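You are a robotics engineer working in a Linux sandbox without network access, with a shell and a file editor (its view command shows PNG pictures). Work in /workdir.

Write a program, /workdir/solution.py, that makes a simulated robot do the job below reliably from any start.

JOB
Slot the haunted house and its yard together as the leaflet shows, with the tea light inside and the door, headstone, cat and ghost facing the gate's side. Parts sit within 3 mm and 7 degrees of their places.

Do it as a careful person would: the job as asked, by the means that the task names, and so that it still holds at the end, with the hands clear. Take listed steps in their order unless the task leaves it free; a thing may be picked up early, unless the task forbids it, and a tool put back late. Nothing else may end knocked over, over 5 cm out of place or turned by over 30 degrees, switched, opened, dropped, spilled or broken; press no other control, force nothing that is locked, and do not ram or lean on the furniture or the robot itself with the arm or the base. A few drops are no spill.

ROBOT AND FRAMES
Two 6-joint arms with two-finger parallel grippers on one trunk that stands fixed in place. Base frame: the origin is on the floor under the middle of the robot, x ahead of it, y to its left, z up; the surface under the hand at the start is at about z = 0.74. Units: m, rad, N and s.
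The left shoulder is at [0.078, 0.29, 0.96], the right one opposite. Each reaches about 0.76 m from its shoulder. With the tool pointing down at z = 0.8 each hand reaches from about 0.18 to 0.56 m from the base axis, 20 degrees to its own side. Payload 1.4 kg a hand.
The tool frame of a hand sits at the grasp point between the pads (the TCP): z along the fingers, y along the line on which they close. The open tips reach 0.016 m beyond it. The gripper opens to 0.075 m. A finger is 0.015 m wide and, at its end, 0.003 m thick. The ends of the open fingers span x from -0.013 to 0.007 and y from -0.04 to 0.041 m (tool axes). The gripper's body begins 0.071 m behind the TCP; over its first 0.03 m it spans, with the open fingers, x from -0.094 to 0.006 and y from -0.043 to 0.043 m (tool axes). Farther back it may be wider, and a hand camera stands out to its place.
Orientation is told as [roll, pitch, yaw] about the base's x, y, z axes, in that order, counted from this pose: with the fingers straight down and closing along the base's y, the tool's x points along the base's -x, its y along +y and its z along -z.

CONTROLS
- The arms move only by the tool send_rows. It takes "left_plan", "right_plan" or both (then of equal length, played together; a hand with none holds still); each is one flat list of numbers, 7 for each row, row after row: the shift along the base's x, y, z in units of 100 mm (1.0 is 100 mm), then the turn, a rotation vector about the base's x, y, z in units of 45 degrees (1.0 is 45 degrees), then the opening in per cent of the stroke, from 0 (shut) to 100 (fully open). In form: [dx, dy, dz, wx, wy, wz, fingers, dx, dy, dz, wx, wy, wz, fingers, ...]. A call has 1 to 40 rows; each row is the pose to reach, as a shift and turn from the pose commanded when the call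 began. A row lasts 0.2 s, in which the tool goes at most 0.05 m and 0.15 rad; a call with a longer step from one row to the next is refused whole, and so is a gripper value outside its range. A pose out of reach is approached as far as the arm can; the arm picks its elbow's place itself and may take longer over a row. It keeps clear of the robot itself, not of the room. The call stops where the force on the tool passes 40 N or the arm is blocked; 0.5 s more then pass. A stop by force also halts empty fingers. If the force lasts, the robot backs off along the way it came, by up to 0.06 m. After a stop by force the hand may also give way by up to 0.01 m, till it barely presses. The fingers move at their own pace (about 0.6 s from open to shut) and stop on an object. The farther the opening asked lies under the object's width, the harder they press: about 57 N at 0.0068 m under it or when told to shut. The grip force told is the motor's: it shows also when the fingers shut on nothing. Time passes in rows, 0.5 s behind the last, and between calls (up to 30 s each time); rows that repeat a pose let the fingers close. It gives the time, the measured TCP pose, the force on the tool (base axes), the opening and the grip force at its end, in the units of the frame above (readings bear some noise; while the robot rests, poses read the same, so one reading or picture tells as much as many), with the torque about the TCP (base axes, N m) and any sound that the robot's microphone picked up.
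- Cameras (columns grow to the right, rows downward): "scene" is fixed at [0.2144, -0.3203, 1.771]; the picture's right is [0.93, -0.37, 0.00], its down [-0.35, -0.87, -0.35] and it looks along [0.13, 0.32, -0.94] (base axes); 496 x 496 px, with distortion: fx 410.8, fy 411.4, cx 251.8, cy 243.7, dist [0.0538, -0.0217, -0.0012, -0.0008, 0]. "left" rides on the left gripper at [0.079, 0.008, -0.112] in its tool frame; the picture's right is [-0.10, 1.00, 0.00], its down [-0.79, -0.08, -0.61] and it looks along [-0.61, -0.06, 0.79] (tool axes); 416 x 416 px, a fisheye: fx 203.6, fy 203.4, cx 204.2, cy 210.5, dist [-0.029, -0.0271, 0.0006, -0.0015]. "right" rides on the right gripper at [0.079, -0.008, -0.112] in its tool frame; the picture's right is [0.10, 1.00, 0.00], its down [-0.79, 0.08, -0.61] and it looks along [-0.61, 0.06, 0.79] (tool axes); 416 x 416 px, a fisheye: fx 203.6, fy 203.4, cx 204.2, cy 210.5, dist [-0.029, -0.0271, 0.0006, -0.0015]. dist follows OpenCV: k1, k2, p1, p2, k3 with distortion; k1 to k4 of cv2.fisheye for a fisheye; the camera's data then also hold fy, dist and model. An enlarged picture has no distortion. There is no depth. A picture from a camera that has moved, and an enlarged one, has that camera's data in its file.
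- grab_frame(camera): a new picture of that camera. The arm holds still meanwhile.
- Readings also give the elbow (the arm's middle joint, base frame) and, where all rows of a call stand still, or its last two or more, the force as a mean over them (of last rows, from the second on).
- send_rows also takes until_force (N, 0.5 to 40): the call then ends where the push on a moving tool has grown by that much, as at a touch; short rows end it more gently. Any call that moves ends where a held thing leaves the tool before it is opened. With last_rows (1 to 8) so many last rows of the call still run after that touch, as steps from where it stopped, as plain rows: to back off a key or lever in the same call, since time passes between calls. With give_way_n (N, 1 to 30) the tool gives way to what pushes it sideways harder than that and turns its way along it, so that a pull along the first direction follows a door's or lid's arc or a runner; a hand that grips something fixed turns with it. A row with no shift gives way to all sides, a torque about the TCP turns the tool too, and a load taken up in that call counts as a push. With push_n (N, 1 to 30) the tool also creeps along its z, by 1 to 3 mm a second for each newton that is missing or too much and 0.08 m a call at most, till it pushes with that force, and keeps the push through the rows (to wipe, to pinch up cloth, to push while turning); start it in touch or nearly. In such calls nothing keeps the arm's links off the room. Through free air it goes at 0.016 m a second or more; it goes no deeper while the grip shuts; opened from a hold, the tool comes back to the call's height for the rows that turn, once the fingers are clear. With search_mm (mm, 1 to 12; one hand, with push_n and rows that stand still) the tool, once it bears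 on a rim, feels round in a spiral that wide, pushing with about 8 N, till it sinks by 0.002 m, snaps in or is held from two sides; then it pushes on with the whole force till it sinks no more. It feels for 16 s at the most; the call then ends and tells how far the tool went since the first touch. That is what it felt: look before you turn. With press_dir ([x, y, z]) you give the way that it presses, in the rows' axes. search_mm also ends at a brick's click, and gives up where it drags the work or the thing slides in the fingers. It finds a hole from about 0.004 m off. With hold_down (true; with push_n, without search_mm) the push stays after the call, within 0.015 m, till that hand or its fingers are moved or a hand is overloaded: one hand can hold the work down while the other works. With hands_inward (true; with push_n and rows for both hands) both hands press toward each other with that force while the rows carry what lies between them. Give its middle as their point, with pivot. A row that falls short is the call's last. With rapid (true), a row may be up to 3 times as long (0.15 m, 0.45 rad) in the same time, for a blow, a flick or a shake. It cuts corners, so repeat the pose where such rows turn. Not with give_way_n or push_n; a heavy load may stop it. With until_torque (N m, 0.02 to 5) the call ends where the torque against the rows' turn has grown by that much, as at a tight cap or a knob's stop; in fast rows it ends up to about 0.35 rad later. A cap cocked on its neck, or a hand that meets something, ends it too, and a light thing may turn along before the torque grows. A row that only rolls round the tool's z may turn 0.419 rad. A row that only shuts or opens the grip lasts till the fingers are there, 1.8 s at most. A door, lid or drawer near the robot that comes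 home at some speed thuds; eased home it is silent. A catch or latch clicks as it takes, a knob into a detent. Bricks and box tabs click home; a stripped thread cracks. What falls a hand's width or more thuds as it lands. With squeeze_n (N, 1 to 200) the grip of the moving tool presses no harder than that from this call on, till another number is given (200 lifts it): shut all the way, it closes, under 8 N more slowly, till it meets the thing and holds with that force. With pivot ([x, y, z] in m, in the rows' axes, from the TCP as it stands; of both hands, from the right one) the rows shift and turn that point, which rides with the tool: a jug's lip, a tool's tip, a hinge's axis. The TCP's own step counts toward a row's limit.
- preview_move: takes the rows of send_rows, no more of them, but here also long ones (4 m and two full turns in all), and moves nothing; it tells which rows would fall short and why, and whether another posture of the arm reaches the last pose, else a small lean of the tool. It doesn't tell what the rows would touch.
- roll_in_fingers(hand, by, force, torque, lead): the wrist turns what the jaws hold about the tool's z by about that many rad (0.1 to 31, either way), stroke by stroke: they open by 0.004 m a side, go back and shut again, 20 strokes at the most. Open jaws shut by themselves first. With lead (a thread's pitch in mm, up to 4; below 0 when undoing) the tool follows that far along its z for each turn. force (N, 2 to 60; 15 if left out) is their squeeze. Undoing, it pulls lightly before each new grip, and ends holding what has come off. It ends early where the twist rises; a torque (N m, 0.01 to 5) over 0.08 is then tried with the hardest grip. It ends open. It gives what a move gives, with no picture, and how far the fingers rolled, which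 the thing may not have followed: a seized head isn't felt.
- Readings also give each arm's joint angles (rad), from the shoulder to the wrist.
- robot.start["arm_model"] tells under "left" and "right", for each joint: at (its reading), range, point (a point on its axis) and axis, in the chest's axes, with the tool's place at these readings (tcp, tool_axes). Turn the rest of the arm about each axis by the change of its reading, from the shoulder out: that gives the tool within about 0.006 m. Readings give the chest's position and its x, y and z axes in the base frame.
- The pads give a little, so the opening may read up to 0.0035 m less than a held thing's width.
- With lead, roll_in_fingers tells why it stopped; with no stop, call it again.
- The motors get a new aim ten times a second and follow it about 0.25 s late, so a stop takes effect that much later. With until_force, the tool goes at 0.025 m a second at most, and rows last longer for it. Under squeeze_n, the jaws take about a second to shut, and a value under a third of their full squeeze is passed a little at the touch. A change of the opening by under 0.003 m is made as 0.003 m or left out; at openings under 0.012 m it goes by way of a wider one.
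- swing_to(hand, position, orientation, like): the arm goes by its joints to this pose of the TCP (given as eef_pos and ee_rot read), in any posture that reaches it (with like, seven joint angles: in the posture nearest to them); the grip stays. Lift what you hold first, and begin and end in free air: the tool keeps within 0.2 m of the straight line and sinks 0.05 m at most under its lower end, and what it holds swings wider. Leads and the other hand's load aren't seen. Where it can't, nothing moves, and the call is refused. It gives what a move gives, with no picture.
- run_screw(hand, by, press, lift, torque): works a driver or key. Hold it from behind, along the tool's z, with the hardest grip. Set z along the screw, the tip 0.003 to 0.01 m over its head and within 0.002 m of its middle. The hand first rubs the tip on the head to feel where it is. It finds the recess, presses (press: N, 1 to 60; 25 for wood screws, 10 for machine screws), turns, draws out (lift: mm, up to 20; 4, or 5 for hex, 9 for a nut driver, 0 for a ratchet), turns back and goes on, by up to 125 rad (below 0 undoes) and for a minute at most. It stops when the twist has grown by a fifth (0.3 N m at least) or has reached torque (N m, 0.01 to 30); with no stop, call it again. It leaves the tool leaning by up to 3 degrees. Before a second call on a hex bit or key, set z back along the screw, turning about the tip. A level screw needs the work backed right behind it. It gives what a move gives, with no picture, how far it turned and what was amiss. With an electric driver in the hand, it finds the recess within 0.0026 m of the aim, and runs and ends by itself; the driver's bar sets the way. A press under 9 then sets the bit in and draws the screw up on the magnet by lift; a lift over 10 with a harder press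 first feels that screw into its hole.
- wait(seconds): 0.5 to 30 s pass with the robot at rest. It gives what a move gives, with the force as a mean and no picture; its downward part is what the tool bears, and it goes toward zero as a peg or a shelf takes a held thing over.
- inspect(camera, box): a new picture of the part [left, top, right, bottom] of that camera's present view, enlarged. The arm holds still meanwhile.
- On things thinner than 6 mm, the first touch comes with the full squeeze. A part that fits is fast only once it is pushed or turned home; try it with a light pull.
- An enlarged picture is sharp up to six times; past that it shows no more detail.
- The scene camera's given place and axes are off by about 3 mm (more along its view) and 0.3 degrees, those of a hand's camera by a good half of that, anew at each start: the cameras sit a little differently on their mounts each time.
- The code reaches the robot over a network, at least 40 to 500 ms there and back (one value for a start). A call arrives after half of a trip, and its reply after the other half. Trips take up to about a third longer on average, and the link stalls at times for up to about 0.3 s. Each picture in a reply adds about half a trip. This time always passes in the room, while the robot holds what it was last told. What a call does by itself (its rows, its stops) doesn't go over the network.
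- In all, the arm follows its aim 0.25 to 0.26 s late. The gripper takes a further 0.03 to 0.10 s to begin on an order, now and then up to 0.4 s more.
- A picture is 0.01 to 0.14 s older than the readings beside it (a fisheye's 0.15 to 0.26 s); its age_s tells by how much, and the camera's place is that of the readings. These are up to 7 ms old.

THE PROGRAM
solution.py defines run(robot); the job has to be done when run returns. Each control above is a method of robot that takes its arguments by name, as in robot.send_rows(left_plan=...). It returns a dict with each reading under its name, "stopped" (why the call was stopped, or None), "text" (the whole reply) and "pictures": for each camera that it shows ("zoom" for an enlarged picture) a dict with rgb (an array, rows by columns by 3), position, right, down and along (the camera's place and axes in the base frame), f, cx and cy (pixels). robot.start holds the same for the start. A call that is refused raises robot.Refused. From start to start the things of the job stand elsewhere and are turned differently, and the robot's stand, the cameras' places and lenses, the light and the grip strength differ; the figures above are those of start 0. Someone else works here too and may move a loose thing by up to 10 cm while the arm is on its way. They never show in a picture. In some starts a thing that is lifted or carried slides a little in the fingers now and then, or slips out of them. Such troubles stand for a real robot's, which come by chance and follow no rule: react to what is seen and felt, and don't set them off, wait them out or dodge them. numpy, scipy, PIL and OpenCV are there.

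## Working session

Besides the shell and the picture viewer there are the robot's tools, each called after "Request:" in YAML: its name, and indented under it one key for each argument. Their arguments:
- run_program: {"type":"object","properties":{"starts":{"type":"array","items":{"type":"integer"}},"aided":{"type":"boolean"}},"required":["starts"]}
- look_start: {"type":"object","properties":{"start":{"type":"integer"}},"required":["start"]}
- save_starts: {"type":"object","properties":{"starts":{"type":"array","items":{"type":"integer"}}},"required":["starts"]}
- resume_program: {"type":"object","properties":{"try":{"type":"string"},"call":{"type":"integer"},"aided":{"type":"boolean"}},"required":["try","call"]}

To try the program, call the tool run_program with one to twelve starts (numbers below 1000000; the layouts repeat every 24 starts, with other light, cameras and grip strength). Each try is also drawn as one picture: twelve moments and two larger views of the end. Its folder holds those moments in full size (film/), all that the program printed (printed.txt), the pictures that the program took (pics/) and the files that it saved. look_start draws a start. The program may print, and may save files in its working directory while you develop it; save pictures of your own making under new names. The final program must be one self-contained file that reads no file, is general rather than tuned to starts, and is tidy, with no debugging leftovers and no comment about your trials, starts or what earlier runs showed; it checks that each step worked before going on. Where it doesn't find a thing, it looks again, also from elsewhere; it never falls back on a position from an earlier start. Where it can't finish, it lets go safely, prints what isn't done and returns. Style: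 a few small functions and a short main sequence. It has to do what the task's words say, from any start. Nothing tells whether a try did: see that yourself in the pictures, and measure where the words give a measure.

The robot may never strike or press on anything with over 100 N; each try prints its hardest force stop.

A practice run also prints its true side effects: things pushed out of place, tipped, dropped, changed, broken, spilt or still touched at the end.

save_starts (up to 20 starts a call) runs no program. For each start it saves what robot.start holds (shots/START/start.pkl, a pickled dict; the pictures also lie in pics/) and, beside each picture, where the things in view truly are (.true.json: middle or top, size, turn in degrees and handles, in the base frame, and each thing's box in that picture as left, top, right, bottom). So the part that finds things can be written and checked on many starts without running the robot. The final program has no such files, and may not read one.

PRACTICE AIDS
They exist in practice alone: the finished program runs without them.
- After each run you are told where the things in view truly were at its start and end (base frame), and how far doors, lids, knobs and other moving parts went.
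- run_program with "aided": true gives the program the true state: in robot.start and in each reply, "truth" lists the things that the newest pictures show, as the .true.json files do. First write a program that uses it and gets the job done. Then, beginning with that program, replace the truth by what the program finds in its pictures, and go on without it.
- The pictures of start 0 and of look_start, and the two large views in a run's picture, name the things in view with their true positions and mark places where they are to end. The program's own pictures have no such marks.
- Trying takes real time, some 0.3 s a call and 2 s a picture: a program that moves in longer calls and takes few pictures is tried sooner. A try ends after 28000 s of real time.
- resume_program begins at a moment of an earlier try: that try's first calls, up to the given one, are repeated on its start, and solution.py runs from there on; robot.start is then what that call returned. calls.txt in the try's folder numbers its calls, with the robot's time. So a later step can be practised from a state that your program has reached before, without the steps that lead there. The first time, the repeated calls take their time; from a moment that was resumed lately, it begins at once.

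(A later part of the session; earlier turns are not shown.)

```bash
cd /workdir/dev; cat src/a_geom.py src/b_kit.py
```

```text
"""Builds the haunted house of the leaflet.

Every part has a small solid model. The cameras are located against the board's and the plate's edges, the parts
against their own, so the soft arms are steered by what is seen and not by what their motors read.
Poses are 4 x 4 matrices in metres; the models' measures are millimetres.
"""
import collections
import itertools

import cv2
import numpy as np
from scipy.linalg import block_diag
from scipy.spatial import ConvexHull
from scipy.spatial.transform import Rotation

MM = 0.001
DEG = np.pi / 180
X, Y, Z = np.eye(3)
inv = np.linalg.inv


class Trouble(Exception):
    """A step did not work."""


# ---------------------------------------------------------------- poses

def rot(vector):
    return cv2.Rodrigues(np.asarray(vector, float))[0]


def rotvec(R):
    axis = np.array([R[2, 1] - R[1, 2], R[0, 2] - R[2, 0], R[1, 0] - R[0, 1]]) / 2
    sin, cos = np.linalg.norm(axis), (np.trace(R) - 1) / 2
    if sin < 1e-4:
        return axis if cos > 0 else cv2.Rodrigues(R)[0].ravel()
    return axis / sin * np.arctan2(sin, cos)


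def pose(place=(0, 0, 0), turn=(0, 0, 0)):
    """A pose from a place and a rotation vector or matrix."""
    T = np.eye(4)
    T[:3, :3] = turn if np.ndim(turn) == 2 else rot(turn)
    T[:3, 3] = place
    return T


def apply(T, points):
    return points @ T[:3, :3].T + T[:3, 3]


def gap(A, B):
    """The shift and turn that lead from pose B to pose A, in the outer frame's axes."""
    return np.r_[A[:3, 3] - B[:3, 3], rotvec(A[:3, :3] @ B[:3, :3].T)]


def moved(T, step):
    return pose(T[:3, 3] + step[:3], rot(step[3:]) @ T[:3, :3])


def raised(T, height):
    return pose(Z * height) @ T


def about(point, turn):
    """The motion that turns about a point."""
    return pose(point, turn) @ pose(-point)


def straight(A, B, count):
    """Evenly spaced poses behind A up to B."""
    return [moved(A, gap(B, A) * (k + 1) / count) for k in range(count)]


def unit(v):
    return v / (np.linalg.norm(v, axis=-1, keepdims=True) + 1e-12)


def spread(shift, turn, axes=np.eye(4), at=None):
    """A pose's covariance from its spread in mm and degrees (one value or three each) along and about a pose's axes.

    It holds for that pose's origin, or else for the point at.
    """
    R = block_diag(axes[:3, :3], axes[:3, :3])
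    if at is not None:
        R[:3, 3:] = np.cross(axes[:3, :3].T, at - axes[:3, 3]).T
    return R @ np.diag(np.r_[np.ones(3) * shift * MM, np.ones(3) * turn * DEG] ** 2) @ R.T


# ---------------------------------------------------------------- solids

class Solid:
    """A union of convex pieces, with points sampled along its edges."""

    def __init__(self, pieces, step=2.0):
        self.pieces = [np.array(piece, float) for piece in pieces]
        hulls = [ConvexHull(piece * MM) for piece in self.pieces]
        self.corners = np.vstack([hull.points for hull in hulls])
        self.middle = (self.corners.min(0) + self.corners.max(0)) / 2
        self.reach = self.corners.max(0) - self.middle
        self.radius = np.linalg.norm(self.corners - self.middle, axis=1).max()
        planes = [np.unique(hull.equations.round(7) + 0.0, axis=0) for hull in hulls]
        self.planes = np.vstack(planes)
        self.starts = np.cumsum([0] + [len(p) for p in planes[:-1]])
        samples = []
        for k, hull in enumerate(hulls):
            own = np.array(list(edge_samples(hull, step * MM)))
            depths = self.piece_distances(own[:, 0])
            depths[:, k] = 1
            samples.append(own[depths.min(1) > 0.02 * MM])
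        self.points, self.tangents, self.face_a, self.face_b = np.vstack(samples).transpose(1, 0, 2)
        self.dark_side = np.zeros_like(self.points)

    def piece_distances(self, points):
        return np.maximum.reduceat(points @ self.planes[:, :3].T + self.planes[:, 3], self.starts, axis=1)

    def distance(self, points):
        """How far points lie outside at least; below zero inside."""
        return self.piece_distances(points).min(1)

    def nearest(self, points, enough):
        """The least distance of the points, counted up to enough."""
        near = points[(abs(points - self.middle) < self.reach + enough).all(1)]
        return min(enough, self.distance(near).min()) if len(near) else enough

    def hides(self, eye, points, margin):
        """Which points the solid, grown by margin, hides from the eye."""
        rays = points - eye
        nearest = np.clip(rays @ (self.middle - eye) / (rays ** 2).sum(1), 0, 1)
        near = np.linalg.norm(eye + rays * nearest[:, None] - self.middle, axis=1) < self.radius + 2 * abs(margin)
        slope = rays[near] @ self.planes[:, :3].T
        cut = -(self.planes[:, :3] @ eye + self.planes[:, 3] - margin) / np.where(abs(slope) < 1e-12, 1e-12, slope)
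        enter = np.maximum.reduceat(np.where(slope <= -1e-12, cut, 0), self.starts, axis=1)
        leave = np.minimum.reduceat(np.where(slope > -1e-12, cut, 1), self.starts, axis=1)
        near[near] = (np.maximum(enter, 0) < np.minimum(leave, 1)).any(1)
        return near

    def showing(self, eye):
        """Which edge points face the eye as an outline or as a sharp crease."""
        toward = unit(eye - self.points)
        a, b = (self.face_a * toward).sum(1), (self.face_b * toward).sum(1)
        sharp = (self.face_a * self.face_b).sum(1) < 0.8
        return (a * b < 0) | (sharp & (np.minimum(a, b) > 0.06))

    def resting(self, turn):
        """Its pose when it is so turned and lies on level ground with its middle over the origin."""
        R = rot(turn)
        return pose(-(R @ self.middle) * [1, 1, 0] - Z * (self.corners @ R[2]).min(), R)


def edge_samples(hull, step):
    for face, neighbours in enumerate(hull.neighbors):
        for corner, other in enumerate(neighbours):
            a, b = hull.equations[[face, other], :3]
            if other > face and a @ b < 0.9999:
                p, q = hull.points[np.delete(hull.simplices[face], corner)]
                count = max(1, round(np.linalg.norm(q - p) / step))
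                for share in (np.arange(count) + 0.5) / count:
                    yield p + (q - p) * share, unit(q - p), a, b


def box(xs, ys, zs):
    return list(itertools.product(xs, ys, zs))


def block(x, y, depth, width, zs):
    return box((x - depth / 2, x + depth / 2), (y - width / 2, y + width / 2), zs)


def lathe(rings, sides=12, x=0, y=0):
    """A round piece from its (radius, height) rings."""
    angles = (np.arange(sides) + 0.5) * 2 * np.pi / sides
    return [(x + r * np.cos(a), y + r * np.sin(a), z) for r, z in rings for a in angles]


def sheet(*outlines, step=1.5):
    """A flat part, 4 mm thick along x, from convex outlines in (y, z)."""
    return Solid([[(x, y, z) for x in (-2, 2) for y, z in outline] for outline in outlines], step)


def rect(y0, y1, z0, z1):
    return [(y0, z0), (y1, z0), (y1, z1), (y0, z1)]


def mirrored(outline):
    return [(-y, z) for y, z in outline]


def both(*outlines):
    return [*outlines, *map(mirrored, outlines)]


def even(*half):
    return [*half, *mirrored(half)]


def oval(y, z, a, b):
    return [(y + a * np.cos(t), z + b * np.sin(t)) for t in np.arange(20) * np.pi / 10]


def bough(p, q, width):
    side = unit(np.array([q[1] - p[1], p[0] - q[0]], float)) * width / 2
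    return [p + side, p - side, q + side, q - side]


def picket(y, width, z0, z1, tip):
    return [*rect(y - width / 2, y + width / 2, z0, z1 - tip), (y, z1)]


# ---------------------------------------------------------------- the kit
# The job's frame has its origin on the board under the plate's middle; x leads away from the gate.

TOP, TAB, PLAY = 13, 9, 0.4  # the plate's height, a tab's height, and how much wider a hole is than what it takes


def tab(length):
    return rect(-length / 2, length / 2, 0, TAB)


GABLE = sheet(tab(56), rect(-48, 48, 9, 38), even((35.75, 38), (35.75, 69), (33.3, 75.7), (0, 109)),
              *both([(40.25, 38), (48, 38), (48, 61), (42.4, 66.6), (40.25, 63)]))
WINDOWS = sheet(rect(-40, 40, 29, 58), rect(-27.75, 27.75, 0, 29), *both(rect(32.25, 40, 0, 29)))
TRUNK = sheet(tab(20), even((16, 9), (8.5, 20)), rect(-8.5, 8.5, 20, 45),
              *both([(2.25, 45), (8.5, 45), (8.5, 77), (4.3, 81), (2.25, 74.5)], bough((7, 52), (23.5, 62.5), 4),
                    bough((8, 71), (21, 87), 5), bough((21, 86), (19, 100.5), 4)))
CROWN = sheet(even((8, 36), (5.2, 82), (0, 104)),
              *both(rect(2.25, 8, 0, 36), [(8, 0), (17, 0), (8, 13)], bough((6, 56), (22, 67), 4.5),
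                    bough((21.5, 66), (25.5, 80), 4), bough((4.5, 78.5), (14.5, 92.5), 4)))
HEADSTONE = sheet(tab(20), rect(-14, 14, 9, 31) + oval(0, 31, 14, 14))
CROSS = sheet(tab(20), rect(-13, 13, 9, 16), rect(-5, 5, 16, 51), rect(-14, 14, 33, 42))
CAT = sheet(tab(16), rect(-11, 11, 9, 14), oval(0, 22, 10, 13), oval(0, 39, 8, 7),
            *both([(7.7, 41), (7, 49.5), (2, 45)]), bough((-9, 11), (-16, 22), 4), bough((-16, 21), (-12.5, 33), 4))
GHOST = sheet(tab(20), even((14, 9), (11, 38)), oval(0, 38, 11, 11), *both(oval(14, 33, 5, 4)))
GATE = sheet(tab(40), rect(-24, 24, 9, 15), rect(-24, 24, 33, 37),
             *[picket(10.6 * k, 5.6, 9, 54 - 4.5 * abs(k), 4.5) for k in range(-2, 3)])
FENCE = sheet(tab(60), rect(-42, 42, 9, 15), rect(-42, 42, 26, 30),
              *[picket(11 * k - 38.5, 5, 9, 40, 5) for k in range(8)])
LIGHT = Solid([lathe([(18.1, 0), (18.1, 18)], 24), lathe([(2, 18), (4.2, 26), (0.5, 37.5)])])
PANES = [np.array([(x, y, z) for x in (17, 18.1) for y, z in rect(-5.5, 5.5, sill, sill + 12) + oval(0, sill + 12.5, 5.5, 5.5)])
         @ rot(Z * k * np.pi / 2) for sill in (33.3, 73.2) for k in range(4)]
TOWER = Solid([block(0, 0, 36, 36, (0, 103)), *[block(x, 0, 5.7, 36, (103, 112)) for x in (-15.15, 15.15)],
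               *[block(0, y, 24.6, 5.7, (103, 112)) for y in (-15.15, 15.15)], *PANES])
SPIRE = Solid([block(0, 0, 24.2, 24.2, (0, 8)), block(0, 0, 44, 44, (8, 16.5)),
               block(0, 0, 42.5, 42.5, (16.5,)) + [(0, 0, 63.3)]])
ROOF = Solid([[(x, y, z) for x in (-length / 2, length / 2) for y, z in outline] for length, outline in (
    *[(86, slope) for slope in both([(53.9, 0), (56, 2.1), (2.1, 56), (0, 53.9)])],
    (54, even((17.9, 36), (0, 53.9))), (60, rect(-2.5, 2.5, 54, 68.5)))]
    + [[(x, y, z) for y in (-2.5, 2.5) for x, z in ((at - 6, 68.5), (at, 73), (at + 6, 68.5))] for at in range(-24, 25, 12)])


def pumpkin(radius, height):
    body = [(radius * np.cos(t) ** 0.8, 8 + height / 2 * (1 + np.sin(t) / np.sin(1.1))) for t in np.linspace(-1.1, 1.1, 6)]
    return Solid([lathe([(8, 0), (8, 8)], 16), lathe(body, 16), lathe([(2.2, 8 + height), (1.4, 14 + height)], 6)], 1.5)


Grasp = collections.namedtuple("Grasp", "tool width opening cost flat")


def grasps(point, closing, width, cost=0.0, flat=True, at=(0, 0), room=22, signs=(1, -1), step=10):
    """Grasps of a point from all round one closing direction; at is the point's place (x, z) on the pads."""
    found = []
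    for sign, angle in itertools.product(signs, np.arange(-180, 180, step) * DEG):
        y, z = sign * closing, rot(closing * angle) @ -Z
        tool = pose(np.array(point) * MM, np.c_[np.cross(y, z), y, z]) @ pose([-at[0] * MM, 0, -at[1] * MM])
        found.append(Grasp(tool, width * MM, min(width + room, 75) * MM, cost + 1.5 * angle ** 2, flat))
    return found


def pinches(*heights):
    """Grasps of a flat part by its faces, the best height first."""
    return [g for k, z in enumerate(heights) for g in grasps((0, 0, z), X, 4, 0.4 * k, room=36) if g.tool[2, 2] < -0.3]


def by_edges(height, width, at=(1, 9)):
    return grasps((0, 0, height), Y, width, 5, False, at, 16)


def across(height, width, cost=0.0, at=(0, 0), closing=Y, flat=True):
    """Grasps of a part that looks the same when turned half round."""
    return grasps((0, 0, height), closing, width, cost, flat, at, signs=(1,))


class Part:
    """A part of the kit. It may have a foot, (depth, width) or (diameter,), or notches at some y.

    It sinks by depth into its place, having come down from rise. Its tone is given as by tones(), less the plate's.
    """

    def __init__(self, name, solid, place, holds, tone, foot=None, notches=(), rack=None, turn=0, alike=1,
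                 depth=TAB, rise=0, tilts=(0,), squeeze=20):
        self.name, self.solid, self.tone, self.foot, self.notches = name, solid, tone, foot, notches
        self.grasps = sorted(holds, key=lambda grasp: grasp.cost)
        self.rack, self.alike, self.depth, self.rise, self.squeeze = rack, alike, depth, max(rise, depth), squeeze
        self.tilts = (90, -90) if rack else tilts  # about y, in which it may lie about loose
        self.place = pose(np.array(place) * MM, Z * turn * DEG)
        self.slot = rack and pose([rack[0] * MM, rack[1] * MM, 0])  # the rack or slot that it stands in, if any
        self.pose = self.slot  # where it is now; None if that is not known
        self.examined, self.done, self.failed = bool(rack), False, []
        self.ready = np.eye(4)  # a pose from which it can be brought to its place at its turn

    def middle(self, T):
        return apply(T, self.solid.middle)

    def outline(self, T):
        return apply(T, self.solid.corners)

    def at_home(self, T):
        return np.linalg.norm((self.middle(T) - self.middle(self.place))[:2]) < 8 * MM and T[2, 2] > 0.97

    def turns(self, T):
        """The poses in which it looks the same as in this one."""
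        return [T @ pose(turn=Z * 2 * np.pi * k / self.alike) for k in range(self.alike)]


def make_kit():
    """The parts in the leaflet's order."""
    low = TOP - TAB
    purple, grey, brown, black = (0.35, 0.85, -0.5), (0.15, 0.44, -0.1), (0.42, 0.05, -0.55), (0.15, 0.45, -1.1)
    white, orange, yellow = (0.13, 0.37, 0.55), (0.78, -0.31, -0.25), (0.28, -0.48, 0)
    gable, fence = pinches(85, 98, 106), pinches(34, 40)
    tower = [g for z, cost in ((90, 0), (103, 0.4), (65, 0.6), (40, 1)) for g in across(z, 36, cost, (0, 6))]
    tower += [g for x in (-10, -4, 4, 10) for g in grasps((x, 0, 10), Y, 36, 1 + abs(x) / 10, at=(0, 8), signs=(1,), step=5)
              if g.tool[2, 2] > 0.3 and g.tool[0, 2] * x < 0]
    wall = [g for y, z, cost in ((0, 52, 0), (0, 60, 0.4), (0, 66, 0.8), (9, 65, 1.2), (-9, 65, 1.2))
            for g in grasps((0, y, z), X, 4, cost, room=30, signs=(1,), step=5) if g.tool[2, 2] < -0.6]
    wall = dict(holds=wall, tone=purple, notches=(-30, 30), turn=90, alike=2, depth=29, rise=62)
    return [
        Part("tea light", LIGHT, (38, 10, low), across(14, 36, at=(1, 12)), white, (36,), alike=12, tilts=(0, 90)),
        Part("stone gable", GABLE, (68, 10, low), gable, grey, (4, 56), rack=(175, 130, 56)),
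        Part("door wall", GABLE, (8, 10, low), gable, purple, (4, 56), rack=(175, 268, 56)),
        Part("right window wall", WINDOWS, (38, -28, TOP), rack=(52, 268, 76), **wall),
        Part("left window wall", WINDOWS, (38, 48, TOP), rack=(110, 268, 76), **wall),
        Part("roof", ROOF, (38, 10, low + 109 - 54), across(64, 5, at=(0, 11)) + across(63, 60, 1.5, (0, 11), X, False),
             (0.19, 0.6, -0.6), (54, 0), alike=2, depth=18),
        Part("tower", TOWER, (45, -84, low), tower, grey, (36, 36), alike=4, tilts=(0, 90)),
        Part("spire", SPIRE, (45, -84, low + 112 - 8), across(13, 44, at=(0, 11)), (0.86, -0.54, -0.55),
             (24.2, 24.2), alike=4, depth=8, tilts=(0, 40, 115), squeeze=6),
        Part("trunk", TRUNK, (42, 100, low), pinches(66, 74, 52), brown, (4, 20), rack=(160, 20, 20), alike=2),
        Part("tree top", CROWN, (42, 100, TOP), pinches(88, 94, 100), brown,
             notches=(0,), rack=(160, -65, 28), turn=90, alike=2, depth=36, rise=72),
        Part("ghost", GHOST, (-30, -106, low), pinches(38, 46) + by_edges(33, 38), white, (4, 20), rack=(90, 178, 20)),
        Part("cat", CAT, (-38, 16, low), pinches(38, 46) + by_edges(40, 16), black, (4, 16), rack=(30, 178, 16)),
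        Part("cross", CROSS, (-38, 58, low), pinches(40, 48) + by_edges(38, 28), white, (4, 20), rack=(-30, 178, 20)),
        Part("headstone", HEADSTONE, (-32, 102, low), pinches(36, 44) + by_edges(28, 28), grey, (4, 20), rack=(-90, 178, 20)),
        Part("orange pumpkin", pumpkin(15, 21), (-36, -28, TOP - 8), across(19, 29, at=(0, 9), flat=False), orange, (16,),
             alike=12, depth=8, tilts=(0, 67, 92, 140), squeeze=16),
        Part("yellow pumpkin", pumpkin(12.6, 17.5), (-38, -66, TOP - 8), across(17, 24, at=(0, 10), flat=False), yellow, (16,),
             alike=12, depth=8, tilts=(0, 67, 92, 140), squeeze=16),
        Part("gate", GATE, (-78, 10, low), pinches(40, 48) + by_edges(32, 48), orange, (4, 40), rack=(-105, 268, 40)),
        Part("right fence", FENCE, (-78, -62, low), fence, black, (4, 60), rack=(-58, 268, 60)),
        Part("left fence", FENCE, (-78, 82, low), fence, black, (4, 60), rack=(-10, 268, 60)),
    ]


def make_jig(kit):
    """The board with its rails and the plate, whose holes count as edges that are dark within."""
    rails = [block(part.rack[0] + side * 5.4, part.rack[1], 5.8, part.rack[2], (0, 7.8))
             for part in kit if part.rack for side in (-1, 1)]
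    stops = [block(a * x, b * y, *size, (0, 5)) for a in (-1, 1) for b in (-1, 1)
             for x, y, size in ((93.5, 114, (6, 16)), (74, 133.5, (16, 6)))]
    jig = Solid([box((-130, 200), (-329.7, 329.7), (-8, -0.05)), block(0, 0, 180, 260, (0, TOP)), *rails, *stops], 3)
    rims = []
    for part in kit:
        x, y = part.place[:2, 3] / MM
        if part.foot and part.place[2, 3] < TOP * MM:
            round_hole = lathe([((part.foot[0] + PLAY) / 2 / np.cos(np.pi / 12), z) for z in (0, TOP)], 12, x, y)
            hole = Solid([round_hole if len(part.foot) == 1 else block(x, y, *np.add(part.foot, PLAY), (0, TOP))], 1.5)
            rim = hole.points[:, 2] > (TOP - 0.1) * MM
            up = np.tile(Z, (rim.sum(), 1))
            rims.append((hole.points[rim], hole.tangents[rim], up, -up, up - (hole.face_a + hole.face_b)[rim]))
    for name, *more in zip(("points", "tangents", "face_a", "face_b", "dark_side"), *rims):
        setattr(jig, name, np.vstack([getattr(jig, name), *more]))
    return jig


JIG = make_jig(make_kit())
```

```bash
cd /workdir/dev; cat src/d_arm.py src/e_world.py
```

```text
# ---------------------------------------------------------------- the arms

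DOWN = np.diag([-1.0, 1, -1])
LIMITS = np.array([[-2.583, 3.019], [-1.536, 2.059], [0.035, 3.054], [-1.536, 1.536], [0.035, 3.107], [-2.059, 2.059]])
FRICTION = np.array([6, 22, -18, 15, 9, 11]) * 1e-3  # how far each joint lags its command; signed to cancel at the tool
STIFFNESS = np.array([80, 80, 80, 10, 10, 10])  # N m per rad
STROKE = 75 * MM
LONGEST_ROW = (0.049, 0.147)
FINGER = Solid([[(x, y, z) for z, back, thick in levels for x in (6.5, back) for y in (0, thick)] for levels in (
    [(16, -5, 3), (-5, -22, 7)], [(-5, -22, 7), (-30, -45, 14)], [(-30, -45, 14), (-52, -94, 22), (-68, -94, 22)])], 3)
OTHER_FINGER = Solid([piece * [1, -1, 1] for piece in FINGER.pieces], 3)
PALM = Solid([box((-95, 7), (-47, 47), (-68, -85)), box((-95, -15), (-29, 29), (-85, -200))], 5)
CAMERA = Solid([box((-14, 14), (-14, 14), (-27, 2)), box((-8, 8), (-6, 6), (-22, -4)) + box((-8, 8), (68, 86), (42, 60))], 4)
WRIST = Solid([box((-35, 78), (-36, 36), (-32, 35)), box((-35, 35), (-36, 36), (35, 110))], 8)
PLATFORM = Solid([box((-150, 162), (-440, 440), (825, 895))], 12)  # what the arms stand on, in the base frame
WALLS = Solid([box((-500, 900), (585 * side, 900 * side), (0, 1500)) for side in (-1, 1)], 1000)
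REST = np.array([-1.2, -0.35, 2.0, 1.49, np.pi / 2, 0])
FOREARM = Solid([box((-30, 245), (-35, 35), (20, 95))], 12)


def fingers(tool, opening):
    return [(FINGER, tool @ pose(Y * opening / 2)), (OTHER_FINGER, tool @ pose(-Y * opening / 2))]


def gripper(tool, opening):
    return [*fingers(tool, opening), (PALM, tool)]


def slack(q):
    """How far the joints are from their limits and the elbow from being straight."""
    return min((q - LIMITS[:, 0]).min(), (LIMITS[:, 1] - q).min(), (q[2] - 0.35) / 3)


def within_limits(q):
    return np.clip(q, LIMITS[:, 0] + [0, 0, 0.25, 0, 0, 0], LIMITS[:, 1])


def camera_pose(picture):
    return pose(picture["position"], np.array([picture["right"], picture["down"], picture["along"]]).T)


def enlarge(robot, name, lens, camera, points, least):
    """An enlarged picture that covers these points; lens is a plain picture of that camera."""
    local = apply(inv(camera), points)
    off_axis = np.arctan2(np.hypot(local[:, 0], local[:, 1]), local[:, 2])
    radius = np.minimum(off_axis, 0.95) if lens.get("model") == "fisheye" else np.tan(np.minimum(off_axis, 1.2))
    size = len(lens["rgb"])
    pixels = np.clip(unit(local[:, :2]) * radius[:, None] * lens["f"] + [lens["cx"], lens["cy"]], 0, size)
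    half = np.clip(np.ptp(pixels, axis=0).max() / 2 + 8, least, size / 2)
    middle = (pixels.min(0) + pixels.max(0)) / 2
    if name != "scene":  # the gripper fills the picture's lower half
        middle[1] = np.clip(lens["cy"] + 25 - half, pixels[:, 1].max() + 8 - half, middle[1])
    middle = np.clip(middle, half, size - half)
    return robot.inspect(camera=name, box=[int(v) for v in (*(middle - half), *(middle + half))])["pictures"]["zoom"]


class Arm:
    """One arm. It learns from its camera how far the hand truly lies from where the motors read it."""

    def __init__(self, robot, name):
        self.robot, self.name, self.side = robot, name, 1 if name == "left" else -1
        self.stand = np.eye(4)  # the robot's base in the job's frame
        self.lessons, self.weights = [], None
        self.lens = robot.start["pictures"][name]
        self.take(robot.start)
        self.mount = inv(self.frames(self.read)[-1]) @ camera_pose(self.lens)
        self.aim = self.sent = self.read
        self.sag, self.opening = np.zeros(6), STROKE
        self.part = self.grasp = None  # what it holds, and how
        self.gripped = self.held = None  # that part's pose in the tool's frame: as it was gripped, and as last seen

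    def frames(self, q):
        """The frames of the six joints and of the tool."""
        s, quarter = self.side, np.pi / 2
        links = [((0.06, 0.3 * s, 0.96), -s * q[0] * Z), ((0.02, 0, 0), q[1] * Y), ((0, 0, 0.264), (q[2] - quarter) * Y),
                 ((0.245, 0, 0.06), (q[3] - quarter) * Y), ((0, 0, -0.074), s * (q[4] - quarter) * X),
                 ((0, 0, 0), s * q[5] * Z), ((-0.044, 0, -0.1663), DOWN)]
        return list(itertools.accumulate([self.stand] + [pose(*link) for link in links], np.matmul))[1:]

    def joints_for(self, tool):
        """The joint angles that the motors read at this pose, or None out of reach."""
        tool = inv(self.stand) @ tool
        R = tool[:3, :3] @ DOWN
        wrist = tool[:3, 3] + R @ [0.044, 0, 0.1663] - [0.06, 0.3 * self.side, 0.96]
        heading = np.arctan2(wrist[1], wrist[0])
        R = rot(-heading * Z) @ R
        pitch = np.arctan2(R[0, 2], R[2, 2])
        out, up = np.hypot(*wrist[:2]) - 0.02 + 0.074 * np.sin(pitch), wrist[2] + 0.074 * np.cos(pitch)
        upper, lower = 0.264, np.hypot(0.245, 0.06)
        cos = (out ** 2 + up ** 2 - upper ** 2 - lower ** 2) / (2 * upper * lower)
        if abs(cos) >= 1:
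            return None
        shoulder = np.arctan2(out, up) - np.arctan2(lower * np.sqrt(1 - cos ** 2), upper + lower * cos)
        elbow = np.arccos(cos) + np.arctan2(0.06, 0.245)
        return np.array([-self.side * heading, shoulder, elbow, pitch - shoulder - elbow + np.pi,
                         np.pi / 2 - self.side * np.arcsin(R[1, 2]), self.side * np.arctan2(R[1, 0], R[1, 1])])

    # The hand's error is a Gaussian process: smooth errors of the joints, and fixed ones of the stand and the camera.

    def levers(self, q):
        """How errors of the joints, and of the stand and the camera's mount, move the tool."""
        *joints, tool = self.frames(q)
        senses = (-self.side, 1, 1, 1, self.side, self.side)
        axes = np.array([frame[:3, k] * sense for frame, k, sense in zip(joints, (2, 1, 1, 1, 0, 2), senses)])
        arms = tool[:3, 3] - np.array([frame[:3, 3] for frame in joints])
        fixed = np.zeros((6, 9))
        fixed[:3, :3], fixed[:3, 3:6], fixed[3:, 6:] = np.eye(3) * 6 * MM, tool[:3, :3] * 2 * MM, tool[:3, :3] * 0.005
        return np.c_[np.cross(axes, arms), axes].T, fixed, tool

    @staticmethod
    def likeness(a, b):
        apart = ((a[..., None, :] - b) ** 2).sum(-1)
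        return 0.03 ** 2 + 0.01 ** 2 * np.exp(-apart / 2) + 0.002 ** 2 * np.exp(-apart / 0.1)

    def learn(self, seen, doubt):
        joints, fixed, tool = self.levers(self.read)
        noise = doubt + joints @ joints.T * 0.001 ** 2
        self.lessons = self.lessons[-59:] + [(self.read, joints, fixed, gap(seen, tool), noise)]
        qs, joints, fixed, errors, noises = map(np.array, zip(*self.lessons))
        joints, fixed = joints.reshape(-1, 6), fixed.reshape(-1, 9)
        alike = joints @ joints.T * np.kron(self.likeness(qs, qs), np.ones((6, 6))) + fixed @ fixed.T
        inverse = inv(alike + block_diag(*noises))
        self.weights = qs, joints, fixed, inverse, inverse @ errors.ravel()

    def expected(self, q, with_doubt=False):
        """Where the tool truly is when the motors read q."""
        joints, fixed, tool = self.levers(q)
        doubt = joints @ joints.T * (self.likeness(q, q[None]) + 0.001 ** 2) + fixed @ fixed.T
        if self.weights:
            qs, all_joints, all_fixed, inverse, weights = self.weights
            alike = joints @ all_joints.T * np.repeat(self.likeness(q, qs), 6) + fixed @ all_fixed.T
            tool = moved(tool, alike @ weights)
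            doubt = doubt - alike @ inverse @ alike.T if with_doubt else None
        return (tool, doubt) if with_doubt else tool

    def solve(self, tool, margin=0.0):
        """The joint angles that truly put the tool at this pose, this far within their limits; else None."""
        nearer = pose(0.8 * tool[:3, 3] + 0.2 * apply(self.stand, np.array([0.06, 0.3 * self.side, 0.8])), tool[:3, :3])
        q = self.joints_for(tool)
        q = self.joints_for(nearer) if q is None else q
        for _ in range(2):
            if q is None or slack(q) < -0.25:
                return None
            q = self.joints_for(tool @ inv(self.expected(q)) @ self.frames(q)[-1])
        return q if q is not None and slack(q) > margin else None

    def nearest(self, tool):
        """The joint angles for this pose or, at the edge of the arm's reach, for one a little short of it."""
        inward = unit(apply(self.stand, np.array([0.06, 0.3 * self.side, 0.8])) - tool[:3, 3])
        for short in np.arange(0, 7, 0.5) * MM:
            q = self.solve(pose(inward * short) @ tool, -0.015)
            if q is not None:
                return q
        raise Trouble("a pose is out of reach")

    def pressing(self, tool, point, force):
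        """The joint angles to aim at, so that at this pose of the tool a point of it presses with this force."""
        q = self.nearest(tool)
        return q + self.levers(q)[0].T @ np.r_[force, np.cross(point - tool[:3, 3], force)] / STIFFNESS

    def bodies(self, q, opening):
        """The solids of hand, camera, wrist and forearm."""
        frames, tool = self.frames(q), self.expected(q)
        return [*gripper(tool, opening), (CAMERA, tool @ self.mount), (WRIST, tool @ inv(frames[6]) @ frames[4]),
                (FOREARM, frames[2])]

    def take(self, reply):
        """Notes a reply's readings."""
        R = Rotation.from_euler("xyz", reply[self.name + "_ee_rot"]).as_matrix() @ DOWN
        read = self.joints_for(self.stand @ pose(reply[self.name + "_eef_pos"], R))
        coarse = np.delete(reply[self.name + "_joint angles"], 2)
        self.read = read if read is not None and abs(read - coarse).max() < 0.01 else coarse
        self.width = reply[self.name + "_grip_width"]
        self.tool, self.doubt = self.expected(self.read, True)

    def play(self, path, opening=None, **options):
        """Sends joint angles as rows. Returns whether they ran to their end."""
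        self.opening = self.opening if opening is None else opening
        tools = [inv(self.stand) @ self.frames(self.sent)[-1]]
        for q in path:
            tool = inv(self.stand) @ self.frames(within_limits(q + self.sag))[-1]
            length = np.linalg.norm(gap(tool, tools[-1]).reshape(2, 3), axis=1) / LONGEST_ROW
            tools += straight(tools[-1], tool, 1 + int(length.max()))
        for first in range(0, len(tools) - 1, 40):
            steps = [gap(tool, tools[first]) for tool in tools[first + 1:first + 41]]
            rows = [float(v) for s in steps for v in (*s[:3] * 10, *s[3:] * 4 / np.pi, 100 * self.opening / STROKE)]
            reply = self.robot.send_rows(**{self.name + "_plan": rows}, **options)
            self.take(reply)
            if reply["stopped"]:
                print(f"The {self.name} arm was stopped: {reply['stopped']}")
                self.aim = self.sent = self.read
                return False
        self.aim, self.sent = path[-1], within_limits(path[-1] + self.sag)
        return True

    def between(self, a, b, pace):
        """Rows from a to b through the joints' space, the tool going at most pace a row."""
        way = [self.frames(a + (b - a) * share)[-1] for share in np.linspace(0, 1, 7)]
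        longest = max(np.linalg.norm(gap(*pair).reshape(2, 3), axis=1) @ [1, 0.35] for pair in zip(way, way[1:]))
        count = max(1, int(np.ceil(6 * longest / pace)))
        return [a + (b - a) * (k + 1) / count for k in range(count)]

    def shaken(self, path, strength=1.0, fade=0):
        """The path with a slight tremble that keeps the joints from sticking, and some rows in which it fades."""
        sizes = [strength] * len(path) + list(np.linspace(1.6 * strength, 0.4, fade))
        path = [*path, *[path[-1]] * fade]
        return [q + FRICTION * size * (-1) ** k for k, (q, size) in enumerate(zip(path, sizes))] + [path[-1]]

    def catch_up(self):
        """Rows count from the robot's last command, which is lost track of where the arm was hindered."""
        if abs(self.aim - self.read).max() > 0.05:
            self.sent = self.read
            self.play(self.shaken(self.between(self.read, self.aim, 0.01), fade=10))

    def note_sag(self):
        """Once the arm has settled in free air, what it falls short of its aim is added to later commands."""
        self.catch_up()
        self.sag = np.clip(self.sag + 0.6 * (self.aim - self.read), -0.02, 0.02)

    def picture(self, points, least):
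        camera = self.tool @ self.mount
        screens = [(*body, 2.5 * MM) for body in gripper(self.tool, self.width)]
        return View(enlarge(self.robot, self.name, self.lens, camera, points, least), camera, screens)

    def has_hold(self):
        return self.width > MM and -4.5 * MM < self.width - self.grasp.width < 4 * MM

    def parked(self):
        return self.aim[0] < REST[0] + 0.01


# ---------------------------------------------------------------- the work as it stands

TABLE = -8 * MM
LEAFLET = [(x, y, z) for y in (-300, 300) for x, z in ((325, -8), (600, -8), (600, 300), (480, 300))]
ROOM = Solid([box((-200, 600), (-800, 800), (-40, -8)), LEAFLET], 1000)


def clearance(bodies, obstacles, enough):
    """The least distance between two lists of bodies (roughly), counted up to enough."""
    least = enough
    for solid, T in bodies:
        centre = apply(T, solid.middle)
        for other, U in obstacles:
            if np.linalg.norm(centre - apply(U, other.middle)) < solid.radius + other.radius + least:
                M = inv(U) @ T
                least = min(least, other.nearest(apply(M, solid.points), least))
                if other.radius < 0.2:
                    least = min(least, solid.nearest(apply(inv(M), other.points), least))
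    return least


class Work:
    """The robot, its cameras and what is known of every part."""

    def __init__(self, robot):
        self.robot = robot
        self.arms = [Arm(robot, "left"), Arm(robot, "right")]
        self.lens = robot.start["pictures"]["scene"]
        self.camera = camera_pose(self.lens)
        self.parts = make_kit()

    def bodies(self, *but):
        """The parts that stand or lie somewhere."""
        but = [*but, *[arm.part for arm in self.arms]]
        return [(part.solid, part.pose) for part in self.parts if part.pose is not None and part not in but]

    def screens(self, *but):
        """What may stand between a camera and a part: other parts, and the robot where it is parked."""
        parked = [body for arm in self.arms if arm.parked() for body in arm.bodies(arm.aim, arm.opening)]
        return [*self.bodies(*but), *parked, (PLATFORM, self.arms[0].stand)]

    def obstacles(self, part=None, at_its_turn=False):
        """Everything but this part that an arm may hit: now, or once the parts before it are fitted."""
        fitted = self.parts[:self.parts.index(part)] if at_its_turn else []
        stand = self.arms[0].stand
        return [*self.bodies(part, *fitted), *[(other.solid, other.place) for other in fitted],
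                (JIG, np.eye(4)), (ROOM, np.eye(4)), (PLATFORM, stand), (WALLS, stand)]

    def swing_aside(self, arm):
        """Folds the arm and turns it to the robot's side, out of the scene camera's way."""
        folded, aside = np.r_[arm.aim[0], REST[1:]], np.r_[-1.85, REST[1:]]
        if not arm.play(arm.between(arm.aim, folded, 0.04) + arm.between(folded, aside, 0.04)):
            raise Trouble("the arm was stopped on its way")

    def stand_aside(self):
        for arm in self.arms:
            if not arm.parked():
                self.travel(arm, REST, settle=False)
        for arm in self.arms:
            self.swing_aside(arm)

    def scene(self, points):
        return View(enlarge(self.robot, "scene", self.lens, self.camera, points, 45), self.camera)

    def find_board(self):
        """Finds the green plate with the scene camera, and makes its frame the frame of all that follows."""
        view = self.scene(np.array(box((0.15, 0.7), (-0.3, 0.3), (0.76,))))
        xs, ys = np.meshgrid(np.arange(0.1, 0.8, 0.002), np.arange(-0.45, 0.45, 0.002), indexing="ij")
        ground = np.dstack([xs, ys, np.full_like(xs, 0.74 - TABLE + TOP * MM)])
        red, green, _ = np.log(view.colours(view.project(ground)) + 8).transpose(2, 0, 1)
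        best = (-np.inf,)
        for turn in np.arange(-44, 45, 2):
            plate, around = (cv2.fillConvexPoly(np.zeros((181, 181), np.float32), np.int32(
                cv2.boxPoints(((90, 90), size, float(-turn)))), 1) for size in ((130, 90), (160, 120)))
            match = cv2.filter2D(green - red, -1, plate / plate.sum() - (around - plate) / (around - plate).sum())
            best = max(best, (match.max(), turn, match.argmax()))
        board = pose(ground.reshape(-1, 3)[best[2]] - Z * TOP * MM, Z * best[1] * DEG)
        doubt = spread((6, 6, 8), (0.4, 0.4, 2))
        for _ in range(2):
            view = self.scene(apply(board, np.array(box((-0.14, 0.2), (-0.2, 0.34), (0,)))))
            racked = [(solid, board @ T, MM) for solid, T in self.bodies()]
            step, _, found = fit([Edges(view, [(JIG, board)], racked)], board[:3, 3], doubt)
            board = moved(board, step)
            if found > 0.45:
                break
        else:
            raise Trouble("the board is not to be seen")
        self.camera = inv(board) @ self.camera
        for arm in self.arms:
            arm.stand = inv(pose(board[:3, 3], Z * np.arctan2(board[1, 0], board[0, 0])))
            arm.tool, arm.doubt = arm.expected(arm.read, True)
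        return found

    def locate(self, arm, points, least=80):
        """Takes a picture of these points with the arm's camera, and finds the hand's pose from the jig's edges."""
        view = arm.picture(points, least)
        others = [*view.screens, *[(*body, MM) for body in self.bodies()]]
        others += [(arm.part.solid, arm.tool @ arm.held, 2 * MM)] if arm.part else []
        pivot = arm.tool[:3, 3]
        step, told, found = fit([Edges(view, [(JIG, np.eye(4))], others)], pivot, arm.doubt * 2)
        if found > 0.45:
            motion = inv(motions_of(step[None], pivot)[0])
            arm.tool = motion @ arm.tool
            arm.learn(arm.tool, inv(told + inv(arm.doubt) * 0.01))
            arm.doubt = inv(told + inv(arm.doubt))
            view.camera, view.screens = motion @ view.camera, [(solid, motion @ T, m) for solid, T, m in view.screens]
        view.found, view.step = found, step
        return view

    def first_looks(self, arm):
        """Learns the arm's errors roughly, well above the plate."""
        for turn, height in ((0.3, 0.16), (1.2, 0.13), (0.8, 0.15)):
            options = [arm.solve(pose([x, y * arm.side, height], rot(Y * -lean) @ rot(Z * -turn * arm.side) @ DOWN), 0.05)
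                       for lean in (0.2, 0.4) for x, y in ((0, 0.04), (-0.04, 0.08), (-0.08, 0.12))]
            self.travel(arm, next(q for q in options if q is not None))
            self.locate(arm, np.array(box((-0.13, 0.1), (-0.14, 0.2), (0,))))

    def see(self, view, part, T, doubt):
        """A part's pose in a picture, given a guess and its middle's covariance, and the share of its edges found."""
        others = [*view.screens, *[(*body, 0.5 * MM) for body in self.bodies(part)], (JIG, np.eye(4), -0.5 * MM)]
        pivot = part.middle(T)
        step, told, found = fit([Edges(view, [(part.solid, T)], others)], pivot, doubt)
        return motions_of(step[None], pivot)[0] @ T, found

    def see_racked(self, view, part):
        """The same for a part in a rack or slot, where it may lean either way."""
        foot = apply(part.slot, Z * 4 * MM)
        guesses = [about(foot, Y * lean * DEG) @ part.slot for lean in (0, 6, -6)]
        fits = [self.see(view, part, T, spread((0.3, 2, 0.3), (0.2, 2.5, 0.6), pose(foot), part.middle(T))) for T in guesses]
        return max(fits, key=lambda result: result[1] - 2 * np.linalg.norm(apply(result[0], Z * 4 * MM) - foot) * 10)

    def viewpoints(self, part, T, wish=None, distances=(0.21, 0.27, 0.35)):
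        """Poses from which a hand's camera sees the part well, the best first, as (arm, joint angles, direction)."""
        target, points, options = apply(T, part.solid.middle), apply(T, part.solid.points[::9]), []
        obstacles, screens = [*self.obstacles(part), (part.solid, T)], [*self.bodies(part), (PLATFORM, self.arms[0].stand)]
        line = rot(Y * -0.3) @ Z
        for arm, heading, lean, distance in itertools.product(
                self.arms, np.arange(-120, 121, 30) * DEG, (0, 0.4, 0.8, 1.15), distances):
            R = rot(Z * heading) @ rot(Y * -lean) @ DOWN
            q = arm.solve(pose(target - R @ (arm.mount[:3, 3] + line * distance), R), 0.06)
            if q is not None:
                way, eye = R @ line, target - R @ line * distance
                cost = 6 * distance + 0.5 * arm.parked() + 0.2 * abs(q - arm.aim).max()
                cost += 2 * np.linalg.norm(way - wish) if wish is not None else 2 * abs(way[2] + 0.7)
                cost += 4 * np.any([solid.hides(apply(inv(U), eye), apply(inv(U), points), 0) for solid, U in screens], 0).mean()
                options.append((cost, arm, q, way))
        for _, arm, q, way in sorted(options, key=lambda option: option[0]):
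            if clearance(arm.bodies(q, arm.opening), obstacles, 0.03) > 0.022:
                yield arm, q, way

    def sides(self, part, T):
        """Brings a hand's camera to the best view of a part and then to one from another side; yields the arm."""
        tried = []
        for arm, q, way in self.viewpoints(part, T):
            if all(way @ other < 0.85 for other in tried):
                self.travel(arm, q)
                yield arm
                tried.append(way)
                if len(tried) == 2:
                    return

    def room(self, arm, q, opening, obstacles, enough):
        """How much room the arm and what it holds have at these joint angles."""
        bodies = arm.bodies(q, opening)
        return clearance(bodies + ([(arm.part.solid, bodies[2][1] @ arm.held)] if arm.part else []), obstacles, enough)

    def travel(self, arm, goal, opening=None, settle=True):
        """Goes through free air to these joint angles, after the other arm has made way."""
        other = self.arms[1 - self.arms.index(arm)]
        if goal is not REST and not other.parked():
            self.travel(other, REST, settle=False)
        if arm.parked():
            arm.play(arm.between(arm.aim, REST, 0.04))
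        opening = arm.opening if opening is None else opening
        obstacles, width = self.obstacles(), max(opening, arm.width)
        ends = [self.room(arm, q, width, obstacles, 0.02) for q in (arm.aim, goal)]

        def free(path, most):
            tools = np.array([arm.frames(q)[-1][:3, 3] for q in (arm.aim, *path)])
            gone = np.cumsum(np.linalg.norm(np.diff(tools, axis=0), axis=1))
            needed = np.minimum(np.minimum(ends[0] + 0.25 * gone, ends[1] + 0.25 * (gone[-1] - gone)) - 2 * MM, most)
            return all(self.room(arm, path[k], width, obstacles, 0.02) > needed[k]
                       for k in np.random.default_rng(0).permutation(len(path)))

        for most, corners in itertools.product((0.018, 0.009, 0.004), self.ways(arm, goal)):
            legs = list(zip([arm.aim, *corners], [*corners, goal]))
            if free([q for leg in legs for q in arm.between(*leg, 0.015)], most):
                path = [q for leg in legs for q in [*arm.between(*leg, 0.042), leg[1]]]
                if not arm.play(path + (arm.shaken([goal], fade=10) if settle else []), opening):
                    raise Trouble("the arm was stopped on its way")
                return arm.note_sag() if settle else arm.catch_up()
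        raise Trouble("there is no free way")

    @staticmethod
    def ways(arm, goal):
        """Lists of corners for a way to the goal, the simplest first."""
        def lifted(q, height):
            for share in (0, 0.3, 0.6):
                above = arm.solve(raised(arm.expected(q), height * (1 - share)), 0.02)
                if above is not None:
                    return above - [0, 2.2 * height * share, 0, 0, 0, 0]
            return q - [0, 2.2 * height, 0, 0, 0, 0]

        yield []
        for a, b in sorted(itertools.product((0, 0.03, 0.06, 0.1, 0.14), repeat=2), key=sum)[1:]:
            yield [lifted(q, height) for q, height in ((arm.aim, a), (goal, b)) if height]
        for out, height in itertools.product((0.03, 0.06), (0.05, 0.1)):  # out from under the robot, or in under it
            ends = [arm.solve(pose(X * out) @ arm.expected(q), 0.02) if arm.expected(q)[0, 3] < -0.08 else q
                    for q in (arm.aim, goal)]
            if not any(q is None for q in ends):
                yield [ends[0], lifted(ends[0], height), lifted(ends[1], height), ends[1]]
        for height, pull in itertools.product((0.03, 0.07, 0.12), (0.5, 1)):
            corners = [lifted(q, height) for q in (arm.aim, goal)]
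            yield [corners[0], *[q + pull * (REST - q) * [0, 1, 1, 1, 1, 1] for q in corners], corners[1]]
```

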